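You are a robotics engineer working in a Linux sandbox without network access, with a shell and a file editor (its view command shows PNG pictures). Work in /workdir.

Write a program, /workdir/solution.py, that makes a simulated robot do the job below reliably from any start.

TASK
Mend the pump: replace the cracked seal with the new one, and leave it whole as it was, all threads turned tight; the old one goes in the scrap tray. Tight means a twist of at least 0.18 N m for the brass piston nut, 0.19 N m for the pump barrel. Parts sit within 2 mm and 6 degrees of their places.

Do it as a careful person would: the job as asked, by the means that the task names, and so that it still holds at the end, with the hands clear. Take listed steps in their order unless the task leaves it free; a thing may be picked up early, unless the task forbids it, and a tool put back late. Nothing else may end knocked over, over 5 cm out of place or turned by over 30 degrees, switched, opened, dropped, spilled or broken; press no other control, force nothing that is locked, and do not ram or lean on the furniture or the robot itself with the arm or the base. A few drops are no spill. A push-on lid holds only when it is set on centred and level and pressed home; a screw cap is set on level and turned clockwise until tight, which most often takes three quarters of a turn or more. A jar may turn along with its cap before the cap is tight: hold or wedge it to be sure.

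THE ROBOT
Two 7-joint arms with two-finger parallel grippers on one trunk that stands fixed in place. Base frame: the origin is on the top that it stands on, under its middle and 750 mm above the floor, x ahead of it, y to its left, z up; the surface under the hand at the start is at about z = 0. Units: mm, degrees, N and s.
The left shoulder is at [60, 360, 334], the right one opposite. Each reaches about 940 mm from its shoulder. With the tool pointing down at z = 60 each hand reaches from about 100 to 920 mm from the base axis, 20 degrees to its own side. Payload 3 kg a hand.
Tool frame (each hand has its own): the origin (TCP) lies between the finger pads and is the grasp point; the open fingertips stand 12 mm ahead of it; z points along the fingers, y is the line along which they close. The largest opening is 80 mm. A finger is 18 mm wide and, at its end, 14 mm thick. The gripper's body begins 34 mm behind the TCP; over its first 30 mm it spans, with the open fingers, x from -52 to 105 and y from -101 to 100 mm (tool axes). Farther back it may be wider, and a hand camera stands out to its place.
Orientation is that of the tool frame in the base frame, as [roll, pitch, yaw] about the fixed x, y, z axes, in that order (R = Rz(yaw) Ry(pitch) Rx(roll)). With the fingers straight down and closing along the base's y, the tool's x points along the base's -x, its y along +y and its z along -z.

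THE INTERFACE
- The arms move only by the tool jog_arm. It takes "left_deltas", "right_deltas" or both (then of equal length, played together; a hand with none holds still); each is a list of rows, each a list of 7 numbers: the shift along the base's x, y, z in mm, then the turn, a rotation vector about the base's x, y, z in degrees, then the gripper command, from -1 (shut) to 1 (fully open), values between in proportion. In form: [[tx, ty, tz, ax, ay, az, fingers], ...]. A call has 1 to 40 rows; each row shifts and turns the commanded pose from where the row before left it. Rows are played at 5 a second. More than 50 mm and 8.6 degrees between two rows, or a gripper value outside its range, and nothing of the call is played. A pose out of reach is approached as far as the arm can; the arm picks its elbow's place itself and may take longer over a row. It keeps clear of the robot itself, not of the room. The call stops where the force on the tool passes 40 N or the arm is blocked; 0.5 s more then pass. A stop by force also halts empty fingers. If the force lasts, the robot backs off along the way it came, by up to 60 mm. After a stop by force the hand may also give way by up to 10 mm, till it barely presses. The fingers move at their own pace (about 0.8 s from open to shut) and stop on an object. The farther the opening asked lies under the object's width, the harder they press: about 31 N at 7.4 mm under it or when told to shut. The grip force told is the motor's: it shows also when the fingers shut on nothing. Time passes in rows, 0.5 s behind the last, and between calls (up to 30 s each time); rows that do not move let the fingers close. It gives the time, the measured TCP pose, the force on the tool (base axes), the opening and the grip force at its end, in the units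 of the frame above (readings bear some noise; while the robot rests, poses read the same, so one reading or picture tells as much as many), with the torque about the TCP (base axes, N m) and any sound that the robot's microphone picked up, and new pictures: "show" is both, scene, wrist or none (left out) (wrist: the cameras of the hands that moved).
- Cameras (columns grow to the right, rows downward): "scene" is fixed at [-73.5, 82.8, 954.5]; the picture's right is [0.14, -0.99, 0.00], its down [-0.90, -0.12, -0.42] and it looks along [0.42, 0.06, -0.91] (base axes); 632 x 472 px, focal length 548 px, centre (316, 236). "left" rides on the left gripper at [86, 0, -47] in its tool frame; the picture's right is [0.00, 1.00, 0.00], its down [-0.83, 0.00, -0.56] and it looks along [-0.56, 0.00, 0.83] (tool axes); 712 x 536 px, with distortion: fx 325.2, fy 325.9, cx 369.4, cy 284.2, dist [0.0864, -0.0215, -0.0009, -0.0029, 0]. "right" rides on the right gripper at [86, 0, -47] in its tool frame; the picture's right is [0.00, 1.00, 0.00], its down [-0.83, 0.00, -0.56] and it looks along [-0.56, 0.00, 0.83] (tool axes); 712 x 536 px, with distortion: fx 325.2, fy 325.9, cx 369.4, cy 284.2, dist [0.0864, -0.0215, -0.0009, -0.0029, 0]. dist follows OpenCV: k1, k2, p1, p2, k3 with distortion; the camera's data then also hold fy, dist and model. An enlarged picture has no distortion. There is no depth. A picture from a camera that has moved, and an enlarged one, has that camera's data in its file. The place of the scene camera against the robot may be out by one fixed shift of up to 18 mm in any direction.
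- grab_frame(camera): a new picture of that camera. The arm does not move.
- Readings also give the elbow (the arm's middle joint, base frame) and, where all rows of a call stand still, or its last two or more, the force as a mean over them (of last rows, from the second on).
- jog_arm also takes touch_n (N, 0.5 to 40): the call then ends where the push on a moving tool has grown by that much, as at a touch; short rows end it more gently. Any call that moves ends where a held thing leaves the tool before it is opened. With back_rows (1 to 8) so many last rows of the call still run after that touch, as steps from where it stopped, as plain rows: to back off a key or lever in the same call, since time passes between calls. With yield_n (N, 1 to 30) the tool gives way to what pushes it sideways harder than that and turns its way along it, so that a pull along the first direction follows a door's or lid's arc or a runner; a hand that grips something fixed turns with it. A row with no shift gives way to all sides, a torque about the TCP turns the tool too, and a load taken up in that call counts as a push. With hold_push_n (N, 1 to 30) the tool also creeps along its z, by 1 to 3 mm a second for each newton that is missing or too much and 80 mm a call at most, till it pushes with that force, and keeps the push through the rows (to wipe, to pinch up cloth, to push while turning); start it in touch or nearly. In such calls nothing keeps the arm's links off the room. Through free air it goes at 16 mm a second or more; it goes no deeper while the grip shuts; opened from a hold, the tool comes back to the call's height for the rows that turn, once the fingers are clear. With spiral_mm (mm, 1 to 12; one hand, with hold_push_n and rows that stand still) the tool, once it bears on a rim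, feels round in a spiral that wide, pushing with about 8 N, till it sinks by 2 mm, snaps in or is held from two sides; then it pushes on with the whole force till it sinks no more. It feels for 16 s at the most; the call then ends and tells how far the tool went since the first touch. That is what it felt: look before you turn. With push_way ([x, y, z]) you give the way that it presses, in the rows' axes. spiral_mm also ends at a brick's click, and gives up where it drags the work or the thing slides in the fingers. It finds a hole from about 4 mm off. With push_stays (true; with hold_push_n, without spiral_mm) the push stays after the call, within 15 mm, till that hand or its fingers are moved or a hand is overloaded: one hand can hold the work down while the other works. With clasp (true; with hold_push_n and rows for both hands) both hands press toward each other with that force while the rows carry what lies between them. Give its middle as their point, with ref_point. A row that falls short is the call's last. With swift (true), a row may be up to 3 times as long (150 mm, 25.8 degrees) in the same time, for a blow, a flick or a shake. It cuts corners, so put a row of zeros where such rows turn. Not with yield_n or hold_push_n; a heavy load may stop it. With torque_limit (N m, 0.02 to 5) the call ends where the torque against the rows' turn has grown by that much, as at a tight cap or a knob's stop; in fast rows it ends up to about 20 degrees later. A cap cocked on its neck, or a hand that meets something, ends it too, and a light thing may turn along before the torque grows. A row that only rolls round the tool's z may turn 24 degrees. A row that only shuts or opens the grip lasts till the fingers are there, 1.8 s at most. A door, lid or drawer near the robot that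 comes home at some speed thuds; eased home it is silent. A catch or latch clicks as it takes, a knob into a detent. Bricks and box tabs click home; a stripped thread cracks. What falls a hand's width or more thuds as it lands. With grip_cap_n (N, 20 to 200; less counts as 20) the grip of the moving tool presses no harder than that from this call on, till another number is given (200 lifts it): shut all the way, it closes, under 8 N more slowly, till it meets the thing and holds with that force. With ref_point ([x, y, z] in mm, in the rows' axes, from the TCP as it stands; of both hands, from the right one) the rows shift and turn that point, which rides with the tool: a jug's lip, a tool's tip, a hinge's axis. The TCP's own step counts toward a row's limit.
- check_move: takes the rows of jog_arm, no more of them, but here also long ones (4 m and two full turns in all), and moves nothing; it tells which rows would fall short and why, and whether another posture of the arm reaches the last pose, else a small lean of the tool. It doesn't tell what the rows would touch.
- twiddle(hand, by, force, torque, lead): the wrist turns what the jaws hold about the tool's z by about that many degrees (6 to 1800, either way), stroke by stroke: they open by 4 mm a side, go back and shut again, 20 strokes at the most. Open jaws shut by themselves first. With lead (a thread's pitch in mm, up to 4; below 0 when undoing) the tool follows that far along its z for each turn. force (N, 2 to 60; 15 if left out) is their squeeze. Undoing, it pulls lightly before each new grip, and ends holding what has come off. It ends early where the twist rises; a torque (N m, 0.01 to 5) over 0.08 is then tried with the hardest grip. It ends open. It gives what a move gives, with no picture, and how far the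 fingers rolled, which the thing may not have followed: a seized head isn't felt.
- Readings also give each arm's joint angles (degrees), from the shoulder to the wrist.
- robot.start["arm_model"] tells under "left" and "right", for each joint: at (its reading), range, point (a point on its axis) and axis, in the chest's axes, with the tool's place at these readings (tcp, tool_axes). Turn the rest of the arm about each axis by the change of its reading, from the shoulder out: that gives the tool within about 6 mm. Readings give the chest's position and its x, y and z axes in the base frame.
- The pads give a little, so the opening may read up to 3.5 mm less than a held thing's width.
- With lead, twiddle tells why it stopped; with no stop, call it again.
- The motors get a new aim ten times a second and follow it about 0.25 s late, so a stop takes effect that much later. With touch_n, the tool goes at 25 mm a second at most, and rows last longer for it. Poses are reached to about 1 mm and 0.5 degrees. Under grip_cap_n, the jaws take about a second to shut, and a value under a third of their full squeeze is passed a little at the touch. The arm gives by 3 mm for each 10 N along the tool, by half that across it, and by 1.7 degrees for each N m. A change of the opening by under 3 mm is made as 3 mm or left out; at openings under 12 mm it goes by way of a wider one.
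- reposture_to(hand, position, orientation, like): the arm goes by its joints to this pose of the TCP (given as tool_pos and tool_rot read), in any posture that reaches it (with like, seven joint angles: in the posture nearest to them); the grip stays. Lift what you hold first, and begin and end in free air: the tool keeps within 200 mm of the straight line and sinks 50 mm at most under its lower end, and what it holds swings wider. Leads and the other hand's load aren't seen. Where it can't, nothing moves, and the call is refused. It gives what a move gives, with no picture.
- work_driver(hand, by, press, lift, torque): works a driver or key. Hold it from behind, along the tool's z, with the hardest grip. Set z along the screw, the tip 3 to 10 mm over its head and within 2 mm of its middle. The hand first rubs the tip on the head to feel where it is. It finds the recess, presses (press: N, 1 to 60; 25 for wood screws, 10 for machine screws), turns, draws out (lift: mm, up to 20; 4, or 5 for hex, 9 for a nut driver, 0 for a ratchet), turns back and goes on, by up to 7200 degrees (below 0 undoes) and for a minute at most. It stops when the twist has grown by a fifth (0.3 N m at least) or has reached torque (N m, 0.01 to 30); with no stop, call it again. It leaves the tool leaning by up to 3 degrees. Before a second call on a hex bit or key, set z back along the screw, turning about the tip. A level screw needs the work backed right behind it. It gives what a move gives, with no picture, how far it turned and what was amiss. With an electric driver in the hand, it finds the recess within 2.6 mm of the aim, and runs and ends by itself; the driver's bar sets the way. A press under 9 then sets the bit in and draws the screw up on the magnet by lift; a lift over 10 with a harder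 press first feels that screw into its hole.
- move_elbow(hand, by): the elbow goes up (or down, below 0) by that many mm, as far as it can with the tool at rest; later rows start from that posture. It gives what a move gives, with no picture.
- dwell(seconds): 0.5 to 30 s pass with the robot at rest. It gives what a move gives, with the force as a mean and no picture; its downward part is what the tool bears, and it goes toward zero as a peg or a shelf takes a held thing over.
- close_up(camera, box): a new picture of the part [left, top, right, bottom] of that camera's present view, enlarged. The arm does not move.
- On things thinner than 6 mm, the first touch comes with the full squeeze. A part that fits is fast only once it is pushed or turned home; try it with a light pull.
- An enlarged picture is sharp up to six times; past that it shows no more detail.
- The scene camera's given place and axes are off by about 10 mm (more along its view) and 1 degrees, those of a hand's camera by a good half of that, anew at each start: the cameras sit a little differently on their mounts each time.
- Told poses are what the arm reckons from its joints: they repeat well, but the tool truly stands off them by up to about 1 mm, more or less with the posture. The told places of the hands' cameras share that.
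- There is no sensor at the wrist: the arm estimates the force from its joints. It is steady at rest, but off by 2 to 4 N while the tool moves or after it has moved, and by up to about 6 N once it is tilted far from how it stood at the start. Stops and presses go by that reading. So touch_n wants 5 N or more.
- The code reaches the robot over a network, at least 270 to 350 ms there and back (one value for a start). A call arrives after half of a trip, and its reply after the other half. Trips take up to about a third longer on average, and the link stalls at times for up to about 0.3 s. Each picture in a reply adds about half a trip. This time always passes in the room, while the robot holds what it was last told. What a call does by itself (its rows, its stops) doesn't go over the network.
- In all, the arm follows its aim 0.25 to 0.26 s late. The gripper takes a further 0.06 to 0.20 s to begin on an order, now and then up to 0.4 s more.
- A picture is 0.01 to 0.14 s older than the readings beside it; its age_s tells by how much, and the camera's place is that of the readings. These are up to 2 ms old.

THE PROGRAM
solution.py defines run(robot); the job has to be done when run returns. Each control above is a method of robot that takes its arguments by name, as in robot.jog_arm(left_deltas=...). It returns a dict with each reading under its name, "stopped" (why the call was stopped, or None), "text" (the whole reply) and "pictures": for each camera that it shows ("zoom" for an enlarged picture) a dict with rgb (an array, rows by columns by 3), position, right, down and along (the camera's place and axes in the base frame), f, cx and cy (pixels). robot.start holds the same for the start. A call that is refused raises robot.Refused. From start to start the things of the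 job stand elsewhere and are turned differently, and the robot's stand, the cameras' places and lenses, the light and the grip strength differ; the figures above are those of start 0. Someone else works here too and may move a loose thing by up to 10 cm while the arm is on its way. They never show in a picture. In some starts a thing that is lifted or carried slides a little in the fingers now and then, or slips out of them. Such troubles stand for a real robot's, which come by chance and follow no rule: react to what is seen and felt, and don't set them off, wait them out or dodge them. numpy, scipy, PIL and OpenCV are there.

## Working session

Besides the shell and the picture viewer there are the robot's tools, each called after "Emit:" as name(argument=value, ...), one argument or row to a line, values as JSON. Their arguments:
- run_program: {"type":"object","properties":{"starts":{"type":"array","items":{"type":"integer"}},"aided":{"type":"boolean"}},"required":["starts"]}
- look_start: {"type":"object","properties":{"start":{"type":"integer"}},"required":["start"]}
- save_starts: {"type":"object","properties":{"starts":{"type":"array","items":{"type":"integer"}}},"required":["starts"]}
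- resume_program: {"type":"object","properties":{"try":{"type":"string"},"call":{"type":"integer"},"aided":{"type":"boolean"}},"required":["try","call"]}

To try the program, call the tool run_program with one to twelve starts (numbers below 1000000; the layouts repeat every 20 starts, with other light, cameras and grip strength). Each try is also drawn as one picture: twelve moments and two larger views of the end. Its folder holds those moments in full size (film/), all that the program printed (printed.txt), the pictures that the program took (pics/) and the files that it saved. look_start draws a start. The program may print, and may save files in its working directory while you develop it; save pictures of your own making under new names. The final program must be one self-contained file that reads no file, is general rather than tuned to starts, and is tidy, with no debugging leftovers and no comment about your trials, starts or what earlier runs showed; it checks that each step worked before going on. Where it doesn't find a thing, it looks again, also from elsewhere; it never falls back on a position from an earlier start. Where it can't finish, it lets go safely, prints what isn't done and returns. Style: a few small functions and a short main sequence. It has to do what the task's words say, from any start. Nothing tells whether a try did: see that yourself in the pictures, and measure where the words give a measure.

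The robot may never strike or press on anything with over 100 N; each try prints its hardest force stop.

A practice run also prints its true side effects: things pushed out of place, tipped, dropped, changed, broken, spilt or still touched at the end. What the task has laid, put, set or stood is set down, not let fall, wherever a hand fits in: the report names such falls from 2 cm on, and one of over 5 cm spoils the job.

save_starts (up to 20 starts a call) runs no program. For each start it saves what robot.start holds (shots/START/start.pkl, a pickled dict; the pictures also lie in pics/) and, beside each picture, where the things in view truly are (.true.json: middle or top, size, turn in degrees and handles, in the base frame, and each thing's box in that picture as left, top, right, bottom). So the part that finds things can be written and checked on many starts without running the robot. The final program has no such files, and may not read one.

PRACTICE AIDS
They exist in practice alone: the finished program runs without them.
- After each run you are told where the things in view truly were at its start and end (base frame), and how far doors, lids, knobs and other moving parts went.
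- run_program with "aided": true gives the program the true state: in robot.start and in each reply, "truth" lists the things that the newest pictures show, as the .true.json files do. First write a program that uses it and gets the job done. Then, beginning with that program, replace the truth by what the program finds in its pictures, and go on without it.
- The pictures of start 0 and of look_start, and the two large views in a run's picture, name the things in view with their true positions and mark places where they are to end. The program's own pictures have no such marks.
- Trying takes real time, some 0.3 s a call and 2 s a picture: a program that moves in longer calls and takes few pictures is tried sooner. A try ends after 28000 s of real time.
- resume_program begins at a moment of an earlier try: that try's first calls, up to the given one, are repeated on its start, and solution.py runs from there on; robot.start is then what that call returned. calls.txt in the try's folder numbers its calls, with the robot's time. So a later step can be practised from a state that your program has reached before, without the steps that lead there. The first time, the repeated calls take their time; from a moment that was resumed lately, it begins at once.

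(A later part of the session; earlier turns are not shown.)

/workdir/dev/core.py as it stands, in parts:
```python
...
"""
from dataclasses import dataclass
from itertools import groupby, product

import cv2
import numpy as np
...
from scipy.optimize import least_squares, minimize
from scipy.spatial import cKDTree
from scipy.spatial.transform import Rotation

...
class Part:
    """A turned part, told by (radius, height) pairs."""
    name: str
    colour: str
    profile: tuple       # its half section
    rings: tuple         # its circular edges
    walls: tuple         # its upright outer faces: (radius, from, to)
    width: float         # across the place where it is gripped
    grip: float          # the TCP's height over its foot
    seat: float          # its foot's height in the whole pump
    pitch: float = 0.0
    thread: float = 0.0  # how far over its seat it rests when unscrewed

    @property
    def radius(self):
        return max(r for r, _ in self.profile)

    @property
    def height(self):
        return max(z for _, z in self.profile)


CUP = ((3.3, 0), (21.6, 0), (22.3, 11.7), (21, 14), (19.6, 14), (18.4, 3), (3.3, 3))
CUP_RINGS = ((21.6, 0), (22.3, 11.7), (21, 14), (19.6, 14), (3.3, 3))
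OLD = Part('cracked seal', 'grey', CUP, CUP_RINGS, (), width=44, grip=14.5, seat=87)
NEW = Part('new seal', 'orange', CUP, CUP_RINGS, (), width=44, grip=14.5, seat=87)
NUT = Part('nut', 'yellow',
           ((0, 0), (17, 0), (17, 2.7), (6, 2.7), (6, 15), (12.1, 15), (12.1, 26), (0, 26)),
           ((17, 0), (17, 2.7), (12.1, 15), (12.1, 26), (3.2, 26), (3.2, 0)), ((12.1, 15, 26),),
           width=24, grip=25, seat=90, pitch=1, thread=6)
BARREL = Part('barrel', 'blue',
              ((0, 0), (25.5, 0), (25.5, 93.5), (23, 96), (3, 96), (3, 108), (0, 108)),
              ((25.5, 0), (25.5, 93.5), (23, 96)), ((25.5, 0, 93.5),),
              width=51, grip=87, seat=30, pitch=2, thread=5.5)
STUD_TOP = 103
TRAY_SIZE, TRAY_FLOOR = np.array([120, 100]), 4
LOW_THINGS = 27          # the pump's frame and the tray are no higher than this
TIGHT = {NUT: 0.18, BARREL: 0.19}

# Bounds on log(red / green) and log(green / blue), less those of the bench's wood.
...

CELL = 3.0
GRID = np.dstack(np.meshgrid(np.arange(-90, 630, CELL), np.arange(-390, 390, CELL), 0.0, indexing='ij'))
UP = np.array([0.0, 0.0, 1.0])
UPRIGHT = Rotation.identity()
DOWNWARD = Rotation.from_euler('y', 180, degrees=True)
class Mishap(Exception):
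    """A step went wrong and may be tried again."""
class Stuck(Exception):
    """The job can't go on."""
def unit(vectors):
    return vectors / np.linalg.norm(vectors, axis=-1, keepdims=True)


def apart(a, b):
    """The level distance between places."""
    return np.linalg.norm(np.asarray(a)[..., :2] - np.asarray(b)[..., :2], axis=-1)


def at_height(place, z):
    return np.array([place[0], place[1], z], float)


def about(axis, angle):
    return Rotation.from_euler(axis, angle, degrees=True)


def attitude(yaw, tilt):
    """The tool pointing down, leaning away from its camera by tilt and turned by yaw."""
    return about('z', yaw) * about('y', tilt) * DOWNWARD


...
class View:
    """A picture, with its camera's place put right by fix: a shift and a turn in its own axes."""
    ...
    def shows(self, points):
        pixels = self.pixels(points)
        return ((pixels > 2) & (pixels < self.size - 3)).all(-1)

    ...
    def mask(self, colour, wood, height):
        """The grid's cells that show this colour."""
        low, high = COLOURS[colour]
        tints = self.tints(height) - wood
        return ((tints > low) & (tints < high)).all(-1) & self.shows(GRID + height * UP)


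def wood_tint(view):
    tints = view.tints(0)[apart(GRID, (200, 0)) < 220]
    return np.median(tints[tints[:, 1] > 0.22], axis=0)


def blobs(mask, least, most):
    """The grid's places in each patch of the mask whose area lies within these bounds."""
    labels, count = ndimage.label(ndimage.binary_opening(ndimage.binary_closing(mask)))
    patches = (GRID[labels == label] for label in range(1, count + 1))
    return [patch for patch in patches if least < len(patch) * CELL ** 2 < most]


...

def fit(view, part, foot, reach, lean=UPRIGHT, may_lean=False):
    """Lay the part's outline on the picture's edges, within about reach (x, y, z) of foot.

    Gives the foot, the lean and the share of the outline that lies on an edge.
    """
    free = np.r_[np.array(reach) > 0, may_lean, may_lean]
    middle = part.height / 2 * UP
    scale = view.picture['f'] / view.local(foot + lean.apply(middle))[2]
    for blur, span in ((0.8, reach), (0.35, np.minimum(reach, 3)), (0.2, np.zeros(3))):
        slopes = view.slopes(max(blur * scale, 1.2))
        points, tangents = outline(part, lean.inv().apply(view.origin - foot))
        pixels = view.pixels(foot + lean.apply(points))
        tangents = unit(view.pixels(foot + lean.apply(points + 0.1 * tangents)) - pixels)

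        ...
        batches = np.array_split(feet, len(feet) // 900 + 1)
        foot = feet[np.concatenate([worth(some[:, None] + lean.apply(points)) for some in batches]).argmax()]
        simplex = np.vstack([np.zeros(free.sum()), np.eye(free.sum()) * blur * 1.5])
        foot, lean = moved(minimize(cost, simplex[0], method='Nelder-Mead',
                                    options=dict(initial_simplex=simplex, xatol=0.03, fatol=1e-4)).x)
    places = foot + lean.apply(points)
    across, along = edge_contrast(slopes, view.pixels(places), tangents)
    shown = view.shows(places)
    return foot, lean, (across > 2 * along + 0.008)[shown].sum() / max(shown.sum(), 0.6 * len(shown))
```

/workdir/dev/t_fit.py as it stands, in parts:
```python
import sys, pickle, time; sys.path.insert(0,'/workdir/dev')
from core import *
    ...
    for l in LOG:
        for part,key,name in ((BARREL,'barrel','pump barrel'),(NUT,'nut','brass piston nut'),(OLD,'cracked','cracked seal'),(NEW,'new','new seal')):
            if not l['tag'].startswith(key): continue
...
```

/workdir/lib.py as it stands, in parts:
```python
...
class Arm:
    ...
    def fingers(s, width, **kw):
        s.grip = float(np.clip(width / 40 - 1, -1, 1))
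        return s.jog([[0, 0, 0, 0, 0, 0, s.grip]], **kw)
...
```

```bash
cd /workdir; cp dev/core.py dev/core_v0.py; python3 - <<'E'
s=open('dev/core.py').read()
s=s.replace("""from dataclasses import dataclass
from itertools import groupby, product
""","""from dataclasses import dataclass
from itertools import groupby, product
from typing import NamedTuple
""").replace("from scipy.spatial import cKDTree\n","")
s=s.replace("""CUP = ((3.3, 0), (21.6, 0), (22.3, 11.7), (21, 14), (19.6, 14), (18.4, 3), (3.3, 3))
CUP_RINGS = ((21.6, 0), (22.3, 11.7), (21, 14), (19.6, 14), (3.3, 3))""",
"""CUP = ((3.3, 0), (21.3, 0), (22, 1.1), (22.3, 11.7), (21, 14), (19.6, 14), (18.4, 3), (3.3, 3))
CUP_RINGS = ((22, 1.1), (22.3, 11.7), (21, 14), (19.6, 14), (3.3, 3))""")
s=s.replace("((17, 0), (17, 2.7), (12.1, 15), (12.1, 26), (3.2, 26), (3.2, 0))","((17.1, 0.5), (17.1, 2.8), (12.1, 15), (12.1, 26), (3.1, 26), (3.1, 0))")
s=s.replace("""    thread: float = 0.0  # how far over its seat it rests when unscrewed
""","""    thread: float = 0.0  # how far over its seat it rests when unscrewed
    tight: float = 0.0   # the least twist that counts as tight, N m
    squeeze: float = 0   # a grip that slips well before its thread is harmed, N
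""")
s=s.replace("pitch=1, thread=6)","pitch=1, thread=6, tight=0.18, squeeze=33)").replace("pitch=2, thread=5.5)","pitch=2, thread=5.5, tight=0.19, squeeze=20)")
s=s.replace("""TIGHT = {NUT: 0.18, BARREL: 0.19}
""","")
s=s.replace("""STUD_TOP = 103
TRAY_SIZE, TRAY_FLOOR = np.array([120, 100]), 4
""","""STUD_TOP = 103
TRAY_FLOOR = 4
""")
s=s.replace("""def attitude(yaw, tilt):
    \"\"\"The tool pointing down, leaning away from its camera by tilt and turned by yaw.\"\"\"
    return about('z', yaw) * about('y', tilt) * DOWNWARD
""","""class Pose(NamedTuple):
    \"\"\"The tool pointing down, then leaning away from its camera by tilt and turned by yaw.\"\"\"
    place: np.ndarray
    yaw: float
    tilt: float = 0.0

    @property
    def turn(self):
        return about('z', self.yaw) * about('y', self.tilt) * DOWNWARD

    def at(self, z):
        return self._replace(place=at_height(self.place, z))

    def raised(self, by):
        return self._replace(place=self.place + by * UP)


class Sighting(NamedTuple):
    \"\"\"Where a part is, and the share of its outline that bore that out.\"\"\"
    foot: np.ndarray
    lean: Rotation = UPRIGHT
    quality: float = 0.0


def waypoints(poses, shift, turn):
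    \"\"\"Poses along straight lines through these, at most shift and turn apart.\"\"\"
    path = []
    for a, b in zip(poses, poses[1:]):
        count = max(np.linalg.norm(b.place - a.place) / shift, np.hypot(b.yaw - a.yaw, b.tilt - a.tilt) / turn)
        for share in np.linspace(0, 1, int(count) + 2)[1:]:
            path.append(Pose(*(p + share * (q - p) for p, q in zip(a, b))))
    return path
""")
s=s.replace("""def fit(view, part, foot, reach, lean=UPRIGHT, may_lean=False):
    \"\"\"Lay the part's outline on the picture's edges, within about reach (x, y, z) of foot.

    Gives the foot, the lean and the share of the outline that lies on an edge.
    \"\"\"
""","""def fit(view, part, guess, reach, may_lean=False):
    \"\"\"Lay the part's outline on the picture's edges, within about reach (x, y, z) of the guess.\"\"\"
    foot, lean = guess.foot, guess.lean
""")
s=s.replace("""    return foot, lean, (across > 2 * along + 0.008)[shown].sum() / max(shown.sum(), 0.6 * len(shown))""",
"""    quality = (across > 2 * along + 0.008)[shown].sum() / max(shown.sum(), 0.6 * len(shown))
    return Sighting(foot, lean, quality)""")
s+='''

def camera_fix(pictures, foot):
    """The camera's true seat on its mount and the barrel's foot, from pictures of it on the pump."""
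    fix, top = np.zeros(6), 96 * UP
    for _ in range(2):
        views = [View(picture, fix) for picture in pictures]
        sightings = [fit(view, BARREL, Sighting(foot), (10, 10, 10)) for view in views]
        if min(sighting.quality for sighting in sightings) < SURE:
            raise Mishap('the barrel was not seen well')
        seen = [view.local(sighting.foot + top) for view, sighting in zip(views, sightings)]

        def misfit(values):
            errors = [values[:3] / 5, values[3:6] / 0.4]
            for picture, local in zip(pictures, seen):
                error = View(picture, values[:6]).local(at_height(values[6:], BARREL.seat) + top) - local
                depth = error @ unit(local)
                errors += [(error - depth * unit(local)) / 0.3, [depth / 0.6]]
            return np.concatenate(errors)

        values = least_squares(misfit, np.r_[fix, foot[:2]]).x
        fix, foot = values[:6], at_height(values[6:], BARREL.seat)
    return fix, foot


# ---------------------------------------------------------------- an arm

class Arm:
    """One arm, with its hand and its hand's camera."""

    def __init__(self, robot, side):
        self.robot, self.side, self.reply = robot, side, robot.start
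        self.sign = 1 if side == 'left' else -1
        self.shoulder = np.add(robot.start['arm_model'][side]['point'][0], robot.start['chest position'])
        self.lookout = Pose(np.array([290.0, 200 * self.sign, 400]), -90 * self.sign)
        self.fingers = 1.0
        self.fix, self.wood, self.wide = np.zeros(6), None, None

    def reading(self, name):
        return np.array(self.reply[f'{self.side}_{name}'])

    @property
    def turn(self):
        return Rotation.from_euler('xyz', self.reading('tool_rot'), degrees=True)

    @property
    def pose(self):
        """The measured pose; the last joint tells how far round its yaw is wound."""
        place, (x, y, z) = self.reading('tool_pos'), self.turn.as_matrix().T
        yaw, tilt = np.degrees([np.arctan2(-y[0], y[1]), np.arctan2(x[2], -z[2])])
        wound = self.bearing(place) + self.sign * self.reading('joint angles')[6]
        return Pose(place, yaw + 360 * np.round((wound - yaw) / 360), tilt)

    def bearing(self, place):
        return np.degrees(np.arctan2(place[1] - self.shoulder[1], place[0] - self.shoulder[0]))

    def yaws(self, place):
        """The yaws that the wrist takes with ease over this place."""
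        return self.bearing(place) - 55 * self.sign + np.linspace(-130, 130, 21)

    def near(self, place, z):
        """The nearest place at height z that isn't cramped against the shoulder."""
        outward = at_height(place - self.shoulder, 0)
        return at_height(place, z) + unit(outward) * max(340 - np.linalg.norm(outward), 0)

    def rows(self, poses, shift=45, turn=7.5):
        """Rows that lead from where the tool is through the poses."""
        path = waypoints([self.pose, *poses], shift, turn)
        places = [self.pose.place] + [pose.place for pose in path]
        turns = [self.turn] + [pose.turn for pose in path]
        return [[*(q - p), *(b * a.inv()).as_rotvec(degrees=True), self.fingers]
                for p, q, a, b in zip(places, places[1:], turns, turns[1:])]

    def roll_rows(self, angle, step=23.5):
        count = int(abs(angle) / step) + 1
        return [[0, 0, 0, 0, 0, angle / count, self.fingers]] * count

    def rise_rows(self, by, count=1):
        return [[0, 0, by / count, 0, 0, 0, self.fingers]] * count

    def finger_rows(self, width):
        self.fingers = min(width / 40 - 1, 1)
        return self.rise_rows(0)

    def jog(self, rows, **options):
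        """Play the rows; tell whether they ended at the touch or the feeling round that was asked."""
        rows = np.array(rows, float).tolist()
        for first in range(0, len(rows), 40):
            self.reply = self.robot.jog_arm(**{f'{self.side}_deltas': rows[first:first + 40]}, **options)
            stopped = self.reply['stopped']
            if stopped and ('as was asked' in stopped or 'spiral_mm' in options):
                return True
            if stopped or 'out of reach' in self.reply['text']:
                raise Mishap(stopped or f'the {self.side} arm fell short')
        return False

    def move(self, *poses):
        self.jog(self.rows(poses))

    def creep(self, pose, force):
        """Go slowly to the pose; tell whether a touch ended that."""
        return self.jog(self.rows([pose], shift=3.5), touch_n=force)

    def settle(self, pose):
        for _ in range(2):
            if apart(self.pose.place, pose.place) > 0.5:
                self.move(pose)

    def open(self, width):
        self.jog(self.finger_rows(width))

    def holds(self, part):
        return self.fingers < -0.9 and abs(self.reading('width') - part.width) < 4

    def reaches(self, poses):
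        reply = self.robot.check_move(**{f'{self.side}_deltas': np.array(self.rows(poses, 200, 45)).tolist()})
        return 'every row is in reach' in reply['text']

    def park(self):
        """Up and out to its own side, where it is in nobody's way."""
        x, y, _ = self.pose.place
        self.move(self.pose._replace(place=np.array([max(x, 300), y, 400]), tilt=0),
                  self.lookout._replace(place=np.array([330.0, 520 * self.sign, 400])))

    def glance(self):
        """A whole picture of the hand's camera."""
        view = View(self.robot.grab_frame(camera=self.side)['pictures'][self.side], self.fix)
        self.wide = view, self.pose.place, self.turn
        return view

    def close_up(self, part, guess, margin):
        """An enlarged picture of where the part is thought to be; None if that is out of view."""
        view, place, turn = self.wide
        corners = np.array(list(product((-1, 1), repeat=3))) * ([part.radius] * 2 + [part.height / 2])
        corners = guess.foot + guess.lean.apply(corners + margin * np.sign(corners) + part.height / 2 * UP)
        corners = place + (turn * self.turn.inv()).apply(corners - self.pose.place)
        if not view.shows(corners.mean(0)):
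            return None
        pixels = view.pixels(corners)
        middle, half = (pixels.max(0) + pixels.min(0)) / 2, np.maximum(np.ptp(pixels, axis=0) / 2, (60, 45))
        box = np.clip([middle - half, middle + half], 0, view.size).astype(int).ravel().tolist()
        return View(self.robot.close_up(camera=self.side, box=box)['pictures']['zoom'], self.fix)

    def inspect(self, part, guess, reach, may_lean=False):
        """The part as seen within reach of the guess, or None."""
        view = self.close_up(part, guess, max(reach))
        seen = view and fit(view, part, guess, reach, may_lean)
        if seen and seen.quality > SURE and (np.abs(seen.foot - guess.foot) < np.add(reach, 4)).all():
            return seen
        return None


# ---------------------------------------------------------------- the bench

def cells(points):
    return np.clip(np.round((points[..., :2] - GRID[0, 0, :2]) / CELL), 0, np.array(GRID.shape[:2]) - 1).astype(int)


def hand_points(opening):
    """Points on the fingers, the body and the camera, in the tool's frame."""
    points = [(x, side * (opening / 2 + y), z) for x, side in product((-9, 9), (-1, 1))
              for y, z in ((0, 12), (14, 12), (20, -10), (26, -30))]
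    points += [(x, y, z) for half, z in ((19, -34), (33, -62))
               for x, y in product((-half, 0, half), np.linspace(-101, 101, 15))]
    points += product((-52, -36), np.linspace(-32, 32, 5), (-34, -64))
    points += product(np.linspace(35, 108, 6), (-13, 13), (-34, -64))
    return np.array(points, float)


class Bench:
    """What has been seen of the bench and of the things on it."""

    def __init__(self):
        self.bare = np.zeros(GRID.shape[:2], bool)
        self.pump = None     # a place on its axis
        self.tray = None     # its rim's corners
        self.parts = {}      # part: Sighting

    def on_pump(self, part):
        foot = self.parts[part].foot
        return apart(foot, self.pump) < 8 and foot[2] > LOW_THINGS - 2

    def pump_top(self):
        return max([STUD_TOP] + [seen.foot[2] + part.height for part, seen in self.parts.items() if self.on_pump(part)])

    def in_tray(self, part):
        corners = self.tray[:, :2].astype(np.float32)
        return cv2.pointPolygonTest(corners, self.parts[part].foot[:2].tolist(), True) > 15

    def heights(self):
        """How high the things stand over each cell, but for the pump's parts."""
        taken = ~ndimage.binary_closing(self.bare, iterations=2)
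        tray = np.zeros(taken.shape, np.uint8)
        if self.tray is not None:
            cv2.fillPoly(tray, [cells(self.tray)[:, ::-1].astype(np.int32)], 1)
        behind = taken & (tray == 0) & (GRID[..., 0] > self.pump[0] + 50)
        leaflet = cv2.morphologyEx(behind.astype(np.uint8), cv2.MORPH_OPEN, np.ones((35, 35)))
        slope = ndimage.distance_transform_edt(leaflet, sampling=(LEAFLET_SLOPE * CELL, 30 * CELL))
        low = (taken | (tray > 0)) & ~ndimage.binary_erosion(tray, iterations=2)
        return np.maximum(np.minimum(slope, LEAFLET_TOP), LOW_THINGS * low)

    def room(self, aim=None):
        """For each level and cell, how far it is to the nearest thing but the one that stands at aim."""
        heights = self.heights()
        stands = [(self.pump, BARREL.radius, self.pump_top())]
        stands += [(seen.foot, part.radius, part.height) for part, seen in self.parts.items() if not self.on_pump(part)]
        for place, radius, top in stands:
            aimed = aim is not None and apart(place, aim) < 15
            heights[apart(GRID, place) < radius + 6 * aimed] = 0 if aimed else top
        return CELL * np.array([cv2.distanceTransform((heights <= level).astype(np.uint8), cv2.DIST_L2, 5)
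                                for level in np.arange(0, LEAFLET_TOP + LEVEL, LEVEL)])

    def free_spots(self, part, arms):
        """Bare places to set the part down on, the handiest first."""
        room = self.room()
        others = [self.pump, self.tray.mean(0)] + [seen.foot for other, seen in self.parts.items()
                                                   if other is not part and not self.on_pump(other)]
        cost = 0.3 * apart(GRID, self.pump) + 2 * np.maximum(230 - apart(GRID, (0, 0)), 0)
        cost += 2 * np.maximum(130 - room[int(50 / LEVEL)], 0) + 2 * np.maximum(75 - room[0], 0)
        cost += sum(np.maximum(150 - apart(GRID, other), 0) for other in others)
        cost += sum(3 * np.maximum(np.abs(apart(GRID, arm.shoulder) - 480) - 110, 0) for arm in arms)
        cost[room[0] < part.radius + 22] = np.inf
        while np.isfinite(cost).any():
            spot = GRID[np.unravel_index(cost.argmin(), cost.shape)]
            yield spot
            cost[apart(GRID, spot) < 40] = np.inf


def clearance(room, points, poses):
    """How near the hand's points come to anything in these poses."""
    points = np.vstack([pose.place + pose.turn.apply(points) for pose in poses])
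    if points[:, 2].min() < -1:
        return 0.0
    return room[np.clip(points[:, 2] // LEVEL, 0, len(room) - 1).astype(int), *cells(points).T].min()


# ---------------------------------------------------------------- handling things

class Hold(NamedTuple):
    """A part in the hand: its foot in the tool's frame, and the tool's tilt that sets it upright."""
    part: Part
    foot: np.ndarray
    tilt: float

    def pose(self, foot, yaw):
        pose = Pose(foot, yaw, self.tilt)
        return pose._replace(place=foot - pose.turn.apply(self.foot))


def usual_hold(part, tilt=0.0):
    grip = part.grip + 0.1 * abs(tilt)
    return Hold(part, Pose(UP, 0, tilt).turn.inv().apply(-grip * UP), tilt)


class Fitter:
    """Both arms at the bench; one works while the other is parked."""

    def __init__(self, robot):
        self.arms = [Arm(robot, 'left'), Arm(robot, 'right')]
        self.bench = Bench()
        self.arm = self.main = self.hold = None

    def use(self, arm):
        if arm is not self.arm:
            for idle in [self.arm] if self.arm else self.arms:
                idle.park()
            self.arm = arm
            arm.move(arm.lookout)
        return arm

    def turns(self):
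        """The arms, the one at work first."""
        return sorted(self.arms, key=lambda arm: arm is not self.arm)

    def route(self, pose):
        """The way up, over everything and down to the pose."""
        here = self.arm.pose
        load = 0 if self.hold is None else np.linalg.norm(self.hold.foot)
        tallest = max([self.bench.pump_top()] + [part.height for part in self.bench.parts if not self.bench.on_pump(part)])
        travel = max(tallest + max(load, 14) + 12, 150)
        return [here.at(max(here.place[2], travel)), pose.at(max(pose.place[2], travel)), pose]

    def stance(self, hold, foot):
        """The roomiest pose that the working arm reaches with the part held at foot, or None."""
        arm, room = self.arm, self.bench.room(foot)
        points = hand_points(hold.part.width + GAP)
        options = []
        for yaw in arm.yaws(foot):
            route = self.route(hold.pose(foot, yaw))
            gap = clearance(room, points, waypoints(route, 30, 30))
            options.append((min(gap, 25) - 0.02 * abs(yaw - arm.pose.yaw), gap, route))
        options.sort(key=lambda option: -option[0])
        return next((route[-1] for _, gap, route in options if gap > 2 and arm.reaches(route)), None)

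    def free_spot(self, hold, arms):
        for _, spot in zip(range(8), self.bench.free_spots(hold.part, arms)):
            if self.stance(hold, spot):
                return spot
        raise Mishap(f'there is no room for the {hold.part.name}')

    # -- looking

    def glance(self):
        view = self.arm.glance()
        self.bench.bare |= view.mask('wood', self.arm.wood, 0)
        return view

    def vantages(self, place):
        """Bring a camera over the place, if there is one, and then to one lookout after another."""
        for arm in self.turns():
            spots = [] if place is None else [(place, 170), (place, 280)]
            spots += [(arm.lookout.place, 400), ((300, 0, 0), 330)]
            for (spot, z), side in product(spots, (0, 1)):
                self.use(arm)
                spot = arm.near(spot, z)
                yaws = arm.yaws(spot)
                nearest = yaws[np.abs(yaws - arm.pose.yaw).argmin()]
                route = self.route(Pose(spot, yaws[(np.searchsorted(yaws, nearest) + 10 * side) % len(yaws)]))
                clear = clearance(self.bench.room(), hand_points(80), waypoints(route, 30, 30)) > 5
                if clear and arm.reaches(route):
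                    arm.move(*route)
                    yield

    def guesses(self, part):
        """Where the part may be: where it was, on the pump, or wherever its colour shows."""
        if part in self.bench.parts:
            yield self.bench.parts[part], (7, 7, 6)
        if part is not NEW or OLD not in self.bench.parts or not self.bench.on_pump(OLD):
            yield Sighting(at_height(self.bench.pump, part.seat + part.thread)), (3, 3, 7)
        area = 4 * part.radius ** 2
        patches = blobs(self.glance().mask(part.colour, self.arm.wood, part.height / 2), 0.2 * area, 5 * area)
        heights = self.bench.heights()
        for patch in sorted(patches, key=lambda patch: apart(patch.mean(0), self.bench.pump)):
            if heights[tuple(cells(patch.mean(0)))] < 80:
                yield Sighting(patch.mean(0) + 2 * UP), (12, 12, 0)

    def look_for(self, part):
        """Look for the part from where the hand is; tell whether it was seen."""
        for guess, reach in self.guesses(part):
            seen = self.arm.inspect(part, guess, reach)
            if seen:
                self.bench.parts[part] = seen
                return True
        return False

    def locate(self, part):
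        last = self.bench.parts.get(part)
        if not any(self.look_for(part) for _ in self.vantages(last and last.foot)):
            raise Stuck(f'the {part.name} is nowhere to be seen')

    def look_for_tray(self):
        for patch in blobs(self.glance().mask('yellow', self.arm.wood, 18), 7000, 18000):
            rectangle = cv2.minAreaRect(patch[:, :2].astype(np.float32))
            if np.abs(np.sort(rectangle[1]) - TRAY_SIZE).max() < 16:
                self.bench.tray = np.c_[cv2.boxPoints(rectangle), np.full(4, TRAY_FLOOR)]
                return True
        return False

    def locate_tray(self):
        last = None if self.bench.tray is None else self.bench.tray.mean(0)
        if not any(self.look_for_tray() for _ in self.vantages(last)):
            raise Stuck('the scrap tray is nowhere to be seen')

    def barrel_in_view(self):
        """The barrel's foot on the pump, roughly, as seen from high up."""
        arm = self.arm
        for aside in ((0, 0, 0), (0, -200 * arm.sign, 0), (60, 100 * arm.sign, 40)):
            arm.move(arm.lookout._replace(place=arm.lookout.place + aside))
            view = arm.glance()
            arm.wood = wood_tint(view)
            patches = blobs(view.mask('blue', arm.wood, BARREL.seat + 48), 1200, 16000)
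            for patch in sorted(patches, key=len, reverse=True):
                seen = arm.inspect(BARREL, Sighting(at_height(patch.mean(0), BARREL.seat)), (20, 20, 0))
                if seen:
                    return seen.foot, view
        raise Stuck('the pump is nowhere to be seen')

    def calibrate(self, arm):
        """Find the pump, and from it how the arm's camera sits."""
        self.use(arm)
        foot, overview = self.barrel_in_view()
        pictures = []
        for z, side in ((250, 1), (170, 1), (170, -1)):
            place = arm.near(foot, z)
            arm.move(Pose(place, arm.bearing(place) - arm.sign * (45 + 90 * side)))
            pictures.append(arm.close_up(BARREL, Sighting(foot), 12).picture)
        arm.fix, arm.pump = camera_fix(pictures, foot)
        self.bench.pump = arm.pump
        self.bench.parts[BARREL] = Sighting(arm.pump)
        self.bench.bare |= View(overview.picture, arm.fix).mask('wood', arm.wood, 0)
        arm.move(arm.pose.at(250), arm.lookout)
        self.glance()

    # -- picking up and setting down

    def foot_of(self, part):
        """The part's foot; each arm has its own reckoning of the pump's axis."""
        foot = self.bench.parts[part].foot
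        return at_height(self.arm.pump, foot[2]) if self.bench.on_pump(part) else foot

    def reach_round(self, hold):
        """Bring the open fingers round the part, with a last look just above it."""
        arm, part = self.arm, hold.part
        pose = self.stance(hold, self.foot_of(part))
        if pose is None:
            raise Mishap(f'the {part.name} is out of reach')
        arm.open(part.width + GAP)
        arm.move(*self.route(pose)[:2], pose.raised(38))
        seen = arm.inspect(part, self.bench.parts[part], (7, 7, 6))
        if seen is None:
            raise Mishap(f'the {part.name} is not where it was')
        self.bench.parts[part] = seen
        pose = hold.pose(self.foot_of(part), pose.yaw)
        arm.settle(pose.raised(38))
        if arm.creep(pose, 10):
            raise Mishap(f'the fingers met something by the {part.name}')
        return pose

    def lift(self, hold):
        """Shut the fingers on the part and lift it clear."""
        arm, part = self.arm, hold.part
        arm.jog(arm.finger_rows(0) + arm.rise_rows(0), grip_cap_n=200)
        if not arm.holds(part):
            raise Mishap(f'the fingers missed the {part.name}')
        self.hold = hold
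        clear = self.bench.pump_top() if part is not BARREL else NUT.seat + NUT.height
        rise = max(clear - self.bench.parts[part].foot[2], 0) + 6 if self.bench.on_pump(part) else 12
        if arm.creep(arm.pose.raised(rise), 18):
            raise Mishap(f'the {part.name} is caught')
        self.last_seen = self.bench.parts.pop(part)

    def check_hold(self):
        """See how the part really sits between the fingers."""
        arm, (part, foot, tilt) = self.arm, self.hold
        here = arm.pose
        lean = arm.turn * Pose(UP, here.yaw, tilt).turn.inv()
        seen = arm.holds(part) and arm.inspect(part, Sighting(here.place + arm.turn.apply(foot), lean), (6, 6, 9), True)
        if not seen:
            raise Mishap(f'the {part.name} is not held as it was')
        axis = arm.turn.inv().apply(seen.lean.apply(UP))
        upright = np.degrees(np.arctan2(axis[0], -axis[2]))
        foot = arm.turn.inv().apply(seen.foot - here.place) * (1, 0, 1)
        self.hold = Hold(part, foot, upright if abs(upright - tilt) > 2.5 else tilt)

    def carry(self, foot):
        """Bring the held part over foot, at the height of travel."""
        pose = self.stance(self.hold, foot)
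        if pose is None:
            raise Mishap(f"the {self.hold.part.name}'s place is out of reach")
        self.arm.move(*self.route(pose)[:2])
        self.check_hold()

    def lower(self, foot, clear):
        """Lower the held part from just over the height clear till it bears; tell how far over foot that is."""
        arm, yaw = self.arm, self.arm.pose.yaw
        above = self.hold.pose(at_height(foot, clear + 6), yaw)
        arm.move(above.at(arm.pose.place[2]), above)
        arm.settle(above)
        home = self.hold.pose(foot, yaw)
        arm.creep(home.raised(-5), 6)
        return arm.pose.place[2] - home.place[2]

    def let_go(self, foot):
        arm, part = self.arm, self.hold.part
        self.hold, self.bench.parts[part] = None, Sighting(foot)
        arm.open(part.width + GAP)
        arm.creep(arm.pose.raised(25), 15)

    def set_down(self, foot):
        self.carry(foot)
        if self.lower(foot, foot[2] + 6) > 8:
            raise Mishap(f'something is in the way of the {self.hold.part.name}')
        self.let_go(foot)

    def take(self, part, goal):
        """Get the part into a hand that also reaches goal, by way of a free spot if need be."""
        if self.hold:
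            return
        self.locate(part)
        for arm in self.turns():
            self.use(arm)
            if all(self.stance(usual_hold(part), foot) for foot in (self.foot_of(part), goal)):
                self.reach_round(usual_hold(part))
                return self.lift(usual_hold(part))
        self.bring_nearer(part)
        self.take(part, goal)

    def bring_nearer(self, part):
        """Move the part to where both arms reach it."""
        for tilt in (0, 20, 35, 45):
            for arm in self.turns():
                self.use(arm)
                hold = usual_hold(part, tilt)
                if self.stance(hold, self.foot_of(part)):
                    spot = self.free_spot(hold, self.arms)
                    self.reach_round(hold)
                    self.lift(hold)
                    return self.set_down(spot)
        raise Stuck(f'neither arm reaches the {part.name}')

    def recover(self):
        """After a mishap: keep hold of what is still held, else open, and rise."""
        arm = self.arm
        if self.hold and not arm.holds(self.hold.part):
            self.hold = None
        if not self.hold:
            arm.open(max(arm.reading('width') + GAP, 62))
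        arm.creep(self.route(arm.pose)[0], 20)

    # -- threads

    def stroke_range(self, pose):
        """The widest span of yaws that the hand can sweep about the pump's axis."""
        arm, room, points = self.arm, self.bench.room(pose.place), hand_points(60)

        def free(yaw):
            turned = pose._replace(yaw=yaw)
            return clearance(room, points, [turned]) > 2 and arm.reaches(self.route(turned))

        spans = [list(yaws) for is_free, yaws in groupby(arm.yaws(pose.place), free) if is_free]
        span = max(spans, key=len, default=[])
        if len(span) < 3:
            raise Mishap('there is no room to turn the hand')
        return span[0], span[-1]

    def stroke(self, part, place, start, end, push=0.0, squeeze=200):
        """Open, swing back to start, take hold and turn the part on to end."""
        arm = self.arm
        arm.open(part.width + 9)
        rows = arm.rows([Pose(place, arm.pose.yaw)]) + arm.roll_rows(start - arm.pose.yaw)
        arm.jog(rows + arm.finger_rows(0) + arm.rise_rows(-push) + arm.roll_rows(end - start), grip_cap_n=squeeze)
        if not arm.holds(part):
            raise Mishap(f'the fingers lost the {part.name}')

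    def take_stand(self, part):
        """Put the main arm's fingers round the part on the pump; give their place and their span of yaws."""
        arm = self.use(self.main)
        place = at_height(arm.pump, part.seat + part.grip)
        low, high = self.stroke_range(Pose(place, 0))
        pose = Pose(place, np.clip(arm.pose.yaw, low, high))
        arm.open(part.width + GAP)
        arm.move(*self.route(pose)[:2], pose.raised(38))
        if arm.creep(pose, 10):
            raise Mishap(f'the fingers met something by the {part.name}')
        return place, low, high

    def unscrew(self, part):
        """Turn the part till a light pull lifts it, and take it off."""
        place, low, high = self.take_stand(part)
        arm = self.arm
        for _ in range(int(3 * 360 * part.thread / part.pitch / (high - low))):
            self.stroke(part, place, low, high)
            before = arm.pose.place[2]
            arm.jog(arm.rise_rows(4))
            if arm.pose.place[2] - before > 2.5:
                return self.lift(Hold(part, (before - part.seat - part.thread) * UP, 0.0))
        raise Mishap(f'the {part.name} has not come loose yet')

    def gap(self, part):
        """How far over its seat the part is seen to be."""
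        guess = Sighting(at_height(self.arm.pump, part.seat + part.thread / 2))
        seen = self.arm.inspect(part, guess, (0, 0, 6))
        if seen is None:
            raise Mishap(f'the {part.name} is not on its thread')
        return seen.foot[2] - part.seat

    def twist(self, part, place, high):
        """Turn the part on till the grip slips; give the torque that it bears then."""
        arm = self.arm
        self.stroke(part, place, high, high - 20, squeeze=part.squeeze)
        arm.jog(arm.roll_rows(-12, 3) + arm.rise_rows(0, 3))
        wound = arm.reading('torque')[2]
        arm.jog(arm.finger_rows(part.width + 9) + arm.rise_rows(0, 3))
        return wound - arm.reading('torque')[2]

    def screw_on(self, part):
        """Turn the part down to its seat and on till it is tight."""
        place, low, high = self.take_stand(part)
        turns = (high - low) / 360
        for _ in range(int((part.thread / part.pitch + 3) / turns)):
            self.stroke(part, place, high, low, 1.5, part.squeeze)
            self.arm.open(part.width + 9)
            if self.gap(part) < 1.2:
                break
        else:
            raise Mishap(f'the {part.name} does not go down its thread')
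        for _ in range(int(1.5 / part.pitch / turns) + 1):
            self.stroke(part, place, high, low, 0, part.squeeze)
        for _ in range(int(3 / turns)):
            if self.twist(part, place, high) > part.tight + 0.02:
                return
            self.stroke(part, place, high, low, 0, part.squeeze)
        raise Mishap(f'the {part.name} is not tight yet')

    # -- the steps

    def survey(self):
        for arm in self.arms:
            self.calibrate(arm)
        self.main = min(self.arms, key=lambda arm: abs(apart(arm.shoulder, self.bench.pump) - 480))
        for part in (OLD, NUT):
            self.bench.parts[part] = Sighting(at_height(self.bench.pump, part.seat))
        self.look_for_tray() or self.locate_tray()
        self.look_for(NEW) or self.locate(NEW)

    def take_off(self, part):
        """Unscrew the part and stand it on the bench."""
        self.use(self.main)
        if not self.hold:
            self.locate(part)
            if not self.bench.on_pump(part):
                return
            self.unscrew(part)
        self.set_down(self.free_spot(self.hold, [self.main]))

    def scrap(self, part):
        """Lay the part in the tray."""
        self.take(part, self.bench.tray.mean(0))
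        for _ in range(3):
            goal = self.bench.tray.mean(0)
            self.carry(goal)
            if self.look_for_tray() and apart(goal, self.bench.tray.mean(0)) < 8:
                break
        self.set_down(self.bench.tray.mean(0))
        self.locate(part)
        self.look_for_tray()
        if not self.bench.in_tray(part):
            raise Mishap(f'the {part.name} is not in the tray')

    def mount(self, part):
        """Set the part on the pump, down to where it rests."""
        self.take(part, at_height(self.bench.pump, part.seat))
        arm = self.arm
        foot = at_height(arm.pump, part.seat + part.thread)
        self.carry(foot)
        if self.lower(foot, self.bench.pump_top()) > 2.5:
            arm.jog(arm.rise_rows(0, 2), hold_push_n=8, spiral_mm=4, push_way=[0, 0, -1])
            if self.lower_on(foot) > 2.5:
                raise Mishap(f'the {part.name} does not go on')
        self.let_go(foot)
        self.locate(part)
        if not self.bench.on_pump(part) or self.bench.parts[part].foot[2] > foot[2] + 2.5:
            raise Mishap(f'the {part.name} is not in its place')

    def lower_on(self, foot):
        arm = self.arm
        home = self.hold.pose(foot, arm.pose.yaw)
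        arm.creep(arm.pose.at(home.place[2] - 5), 6)
        return arm.pose.place[2] - home.place[2]

    def fasten(self, part):
        self.screw_on(part)
        if self.gap(part) > 2:
            raise Mishap(f'the {part.name} is not down on its seat')
        self.bench.parts[part] = Sighting(at_height(self.bench.pump, part.seat))
        self.arm.creep(self.arm.pose.raised(38), 15)

    def stand_back(self):
        """Set down whatever is still held and take the hand away."""
        if self.hold:
            self.set_down(self.free_spot(self.hold, [self.arm]))
        self.arm.move(self.route(self.arm.pose)[0])
        self.arm.park()

    def attempt(self, step, *parts):
        for _ in range(TRIES):
            try:
                return step(*parts)
            except Mishap as mishap:
                print(f'Once more: {mishap}')
                self.recover()
        raise Stuck('it failed time and again')


def run(robot):
    fitter = Fitter(robot)
    steps = [('find the pump, the tray and the new seal', fitter.survey),
             ('take off the barrel', fitter.take_off, BARREL),
             ('take off the nut', fitter.take_off, NUT),
             ('lay the cracked seal in the tray', fitter.scrap, OLD),
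             ('put on the new seal', fitter.mount, NEW),
             ('put on the nut', fitter.mount, NUT),
             ('tighten the nut', fitter.fasten, NUT),
             ('put on the barrel', fitter.mount, BARREL),
             ('tighten the barrel', fitter.fasten, BARREL)]
    try:
        while steps:
            fitter.attempt(*steps[0][1:])
            print(f'Done: {steps.pop(0)[0]}')
    except (Stuck, Mishap, robot.Refused) as trouble:
        print(f'Gave up: {trouble}. Not done: ' + '; '.join(step[0] for step in steps))
    fitter.attempt(fitter.stand_back)
'''
s=s.replace("""LOW_THINGS = 27          # the pump's frame and the tray are no higher than this
""","""TRAY_SIZE = (100, 120)
LOW_THINGS = 27          # the pump's frame and the tray are no higher than this
LEAFLET_TOP, LEAFLET_SLOPE = 270, 2.1
GAP = 14                 # the open fingers are this much wider than the part
SURE = 0.62              # a part counts as seen if this share of its outline shows
TRIES = 6
""").replace("CELL = 3.0\n","CELL, LEVEL = 3.0, 5.0\n")
open('dev/core.py','w').write(s)
E
python3 --version; python3 -c "import sys; sys.path.insert(0,'dev'); import core"; wc -l dev/core.py
```

```text
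Python 3.13.15
966 dev/core.py
```

```bash
cd /workdir; python3 - <<'E'
s=open('dev/core.py').read()
s=s.replace("    return room[np.clip(points[:, 2] // LEVEL, 0, len(room) - 1).astype(int), *cells(points).T].min()",
"    rows, columns = cells(points).T\n    return room[np.clip(points[:, 2] // LEVEL, 0, len(room) - 1).astype(int), rows, columns].min()")
open('dev/core.py','w').write(s)
E
cat > dev/t_map.py <<'E'
import sys, pickle, glob, time; sys.path.insert(0,'/workdir/dev')
from core import *
np.set_printoptions(suppress=True, precision=1, linewidth=200)
class A:
    def __init__(s,sg): s.shoulder=np.array([60,360*sg,334.])
ims=[]
for f in sorted(glob.glob('runs/0[01][09]_start*/survey.pkl'), key=lambda f:int(f.split('start')[1].split('/')[0])):
    r=pickle.load(open(f,'rb')); n=f.split('start')[1].split('/')[0]
    st={}
    for j in glob.glob(f'shots/{n}/pics/*.true.json'):
        import json
        d=json.load(open(j))
        for t in (d if isinstance(d,list) else d['things']): 
            if 'centre' in t: st[t['name']]=t
    for t in r['truth']:
        if 'centre' in t: st[t['name']]=t
    b=Bench(); b.pump=at_height(st['pump barrel']['centre'],30)
    out=[]
    for side in ('left','right'):
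        v=View(r['pictures'][side],np.zeros(6)); w=wood_tint(v)
        b.bare|=v.mask('wood',w,0)
        bl=[(p.mean(0)[:2]-b.pump[:2]).round().tolist()+[len(p)*9] for p in blobs(v.mask('blue',w,78),1200,16000)]
        se=[(p.mean(0)[:2]-st['new seal']['centre'][:2]).round().tolist()+[len(p)*9] for p in blobs(v.mask('orange',w,7),400,10000)]
        tr=[]
        for p in blobs(v.mask('yellow',w,18),5000,20000):
            rect=cv2.minAreaRect(p[:,:2].astype(np.float32)); tr.append((np.array(rect[0])-st['scrap tray']['centre'][:2]).round().tolist()+np.sort(rect[1]).round().tolist()+[len(p)*9])
            b.tray=np.c_[cv2.boxPoints(rect),np.full(4,4)]
        print(n,side,w.round(2),'barrel',bl,'seal',se,'tray',tr)
    b.parts[NEW]=Sighting(at_height(st['new seal']['centre'],0))
    h=b.heights()
    im=cv2.applyColorMap(np.uint8(np.sqrt(h/270)*255),cv2.COLORMAP_VIRIDIS)
    arms=[A(1),A(-1)]; main=min(arms,key=lambda a:abs(apart(a.shoulder,b.pump)-480))
    for part,c in ((BARREL,(255,128,0)),(NUT,(0,255,255))):
        s=next(b.free_spots(part,[main])); b.parts[part]=Sighting(s)
        cv2.circle(im,tuple(map(int,cells(s)[::-1])),int(part.radius/3),c,-1)
    s=next(b.free_spots(NEW,arms)); cv2.circle(im,tuple(map(int,cells(s)[::-1])),7,(0,128,255),1)
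    cv2.circle(im,tuple(map(int,cells(b.pump)[::-1])),8,(0,0,255),1)
    L=st['pump leaflet']; box=cv2.boxPoints((tuple(L['centre'][:2]),tuple(L['size'][:2]),L['yaw']))
    cv2.polylines(im,[np.int32((box-GRID[0,0,:2])/3)[:,::-1]],True,(255,255,255),1)
    im=im[::-1,::-1].copy(); cv2.putText(im,n,(4,20),0,.7,(0,0,255),2); ims.append(cv2.resize(im,None,fx=1.4,fy=1.4))
while len(ims)%5: ims.append(0*ims[0])
cv2.imwrite('tmp/a.png',np.vstack([np.hstack(ims[i:i+5]) for i in range(0,len(ims),5)]))
E
python3 dev/t_map.py
```

```text
0 left [0.2 0.4] barrel [[6.0, -14.0, 3015], [186.0, -78.0, 1287]] seal [[6.0, -5.0, 1989]] tray [[6.0, -4.0, 110.0, 147.0, 15282]]
0 right [0.3 0.4] barrel [[-2.0, 3.0, 5985]] seal [[-0.0, -8.0, 2169], [66.0, 50.0, 1179]] tray [[2.0, -10.0, 107.0, 141.0, 13977]]
1 left [0.3 0.5] barrel [[2.0, -0.0, 3753], [152.0, -89.0, 1260]] seal [[-1.0, 8.0, 1962]] tray [[-0.0, 12.0, 111.0, 145.0, 15291]]
1 right [0.3 0.5] barrel [[6.0, 8.0, 5526]] seal [[4.0, -5.0, 2025], [103.0, 61.0, 1224]] tray [[7.0, -4.0, 110.0, 138.0, 14319]]/workdir/dev/core.py:484: RuntimeWarning: overflow encountered in multiply
  return CELL * np.array([cv2.distanceTransform((heights <= level).astype(np.uint8), cv2.DIST_L2, 5)
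Traceback (most recent call last):
  File "/workdir/dev/t_map.py", line 26, in <module>
    rect=cv2.minAreaRect(p[:,:2].astype(np.float32)); tr.append((np.array(rect[0])-st['scrap tray']['centre'][:2]).round().tolist()+np.sort(rect[1]).round().tolist()+[len(p)*9])
                                                                                   ~~^^^^^^^^^^^^^^
KeyError: 'scrap tray'
```

View /workdir/tmp/a.png

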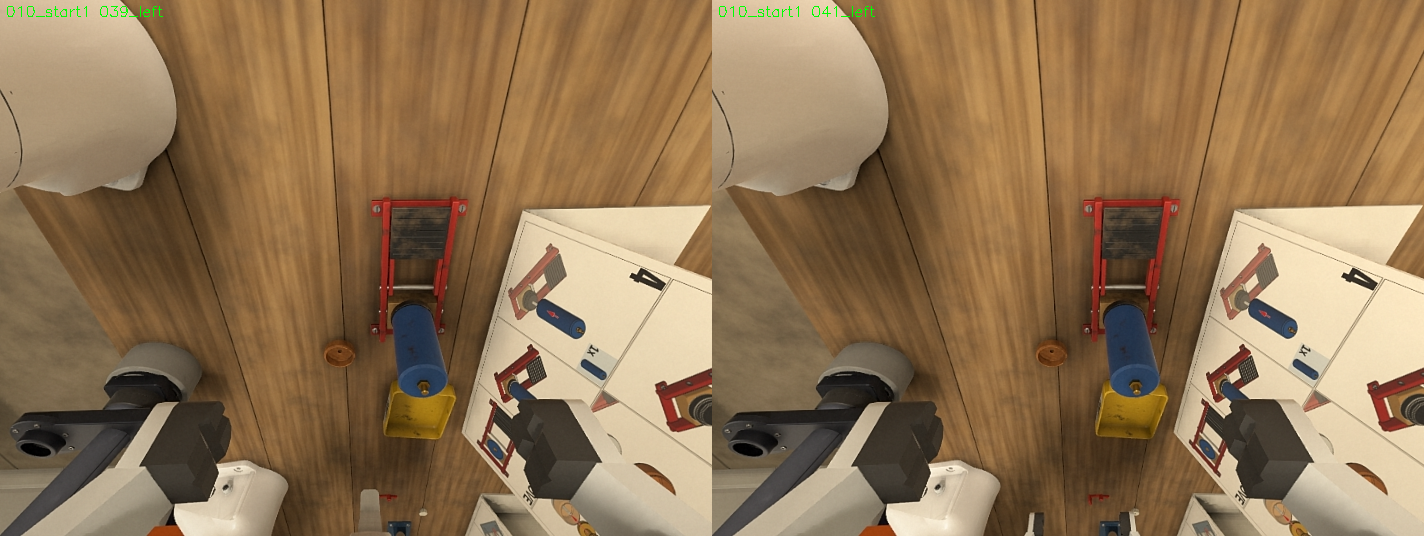

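```bash
cd /workdir; sed -i "s/if 'centre' in t: st\[t\['name'\]\]=t/t.setdefault('centre',t.get('top')); st[t['name']]=t/; s/v.mask('yellow',w,18)/v.mask('yellow',w,13)/" dev/t_map.py
python3 - <<'E'
s=open('dev/core.py').read()
s=s.replace("""        return CELL * np.array([cv2.distanceTransform((heights <= level).astype(np.uint8), cv2.DIST_L2, 5)
                                for level in np.arange(0, LEAFLET_TOP + LEVEL, LEVEL)])""",
"""        return CELL * np.minimum([cv2.distanceTransform((heights <= level).astype(np.uint8), cv2.DIST_L2, 5)
                                  for level in np.arange(0, LEAFLET_TOP + LEVEL, LEVEL)], 100)""")
open('dev/core.py','w').write(s)
E
python3 dev/t_map.py
```

```text
0 left [0.2 0.4] barrel [[6.0, -14.0, 3015], [186.0, -78.0, 1287]] seal [[6.0, -5.0, 1989]] tray [[7.0, -8.0, 112.0, 148.0, 15570]]
0 right [0.3 0.4] barrel [[-2.0, 3.0, 5985]] seal [[-0.0, -8.0, 2169], [66.0, 50.0, 1179]] tray [[2.0, -7.0, 108.0, 141.0, 14301]]
1 left [0.3 0.5] barrel [[2.0, -0.0, 3753], [152.0, -89.0, 1260]] seal [[-1.0, 8.0, 1962]] tray [[1.0, 7.0, 113.0, 146.0, 15606]]
1 right [0.3 0.5] barrel [[6.0, 8.0, 5526]] seal [[4.0, -5.0, 2025], [103.0, 61.0, 1224]] tray [[8.0, -3.0, 110.0, 142.0, 14625]]
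2 left [0.3 0.5] barrel [[-11.0, -8.0, 6039]] seal [[-5.0, 1.0, 2277], [254.0, -130.0, 2331], [338.0, -299.0, 792]] tray [[-6.0, -6.0, 120.0, 152.0, 16290]]
2 right [0.3 0.4] barrel [[-6.0, 9.0, 5598]] seal [[-71.0, -106.0, 837], [-3.0, 5.0, 2610], [256.0, 254.0, 1800]] tray [[-4.0, 2.0, 121.0, 132.0, 14418]]
3 left [0.3 0.4] barrel [[9.0, -11.0, 4023], [170.0, 44.0, 1332]] seal [[7.0, -4.0, 2259]] tray [[9.0, -7.0, 112.0, 145.0, 15489]]
3 right [0.3 0.4] barrel [[-3.0, 18.0, 6336]] seal [[-3.0, 5.0, 2331]] tray [[-4.0, 8.0, 118.0, 140.0, 13797]]
4 left [0.3 0.4] barrel [[7.0, -15.0, 3888]] seal [[6.0, -8.0, 1998]] tray [[5.0, -11.0, 113.0, 145.0, 15741]]
4 right [0.3 0.4] barrel [[3.0, 5.0, 5913], [183.0, -94.0, 1494]] seal [[4.0, -4.0, 2133]] tray [[3.0, -0.0, 110.0, 135.0, 14535]]
5 left [0.3 0.4] barrel [[-7.0, -13.0, 3564]] seal [[-8.0, -5.0, 1575]] tray [[-4.0, -7.0, 124.0, 134.0, 15003]]
5 right [0.4 0.5] barrel [[-4.0, -8.0, 5463]] seal [[1.0, -11.0, 2124]] tray [[-2.0, -4.0, 118.0, 129.0, 14886]]
6 left [0.2 0.4] barrel [[-8.0, 4.0, 5184]] seal [[-12.0, 12.0, 2232], [281.0, -120.0, 1395]] tray [[-9.0, 12.0, 111.0, 156.0, 16155]]
6 right [0.2 0.4] barrel [[-5.0, 12.0, 4194]] seal [[-5.0, 3.0, 2106], [289.0, 203.0, 630]] tray [[-3.0, 4.0, 110.0, 129.0, 13761]]
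7 left [0.3 0.4] barrel [[-5.0, -9.0, 3582], [193.0, 74.0, 1359]] seal [[-7.0, -1.0, 1944]] tray [[-5.0, -4.0, 114.0, 140.0, 13779]]
7 right [0.3 0.4] barrel [[-7.0, 14.0, 6147], [195.0, 81.0, 1269]] seal [[-7.0, 4.0, 1908], [87.0, 116.0, 522]] tray [[-5.0, 7.0, 110.0, 142.0, 15066]]
8 left [0.2 0.3] barrel [[5.0, -13.0, 3717], [202.0, 83.0, 1557]] seal [[-1.0, -8.0, 1620]] tray [[5.0, -12.0, 110.0, 150.0, 15957]]
8 right [0.2 0.4] barrel [[-5.0, -9.0, 4608]] seal [[-2.0, -9.0, 1926], [23.0, 43.0, 1089]] tray [[-4.0, -1.0, 105.0, 135.0, 12807]]
9 left [0.2 0.4] barrel [[-5.0, -8.0, 4491]] seal [[-2.0, -2.0, 1908], [292.0, -2.0, 3321]] tray [[-3.0, -3.0, 113.0, 146.0, 15849]]
9 right [0.2 0.4] barrel [[-2.0, 13.0, 5355]] seal [[-103.0, 59.0, 1125], [1.0, 5.0, 1944], [293.0, 373.0, 1584]] tray [[-3.0, 8.0, 111.0, 134.0, 13230]]
12 left [0.2 0.4] barrel [[-15.0, -15.0, 4500]] seal [[433.0, 63.0, 3510], [519.0, -85.0, 1287]] tray [[-9.0, -12.0, 113.0, 148.0, 15966]]
12 right [0.3 0.4] barrel [[-3.0, 9.0, 6318]] seal [[3.0, 0.0, 2430], [50.0, 49.0, 468]] tray [[2.0, 3.0, 117.0, 141.0, 15579]]
14 left [0.3 0.5] barrel [[-5.0, -8.0, 5229]] seal [[-0.0, 2.0, 2205], [500.0, -107.0, 2421]] tray [[-3.0, -4.0, 126.0, 152.0, 17757]]
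14 right [0.3 0.4] barrel [[2.0, 10.0, 4923]] seal [[8.0, -3.0, 1953], [532.0, 284.0, 3753]] tray [[9.0, -3.0, 111.0, 132.0, 13878]]
16 left [0.3 0.4] barrel [[-4.0, -6.0, 4617]] seal [[377.0, 46.0, 2799], [477.0, -102.0, 981]] tray [[-2.0, -3.0, 111.0, 150.0, 16281]]
16 right [0.2 0.3] barrel [[-7.0, 7.0, 5751]] seal [[-2.0, 2.0, 2196], [364.0, 399.0, 513]] tray [[-3.0, 4.0, 114.0, 129.0, 14328]]
```

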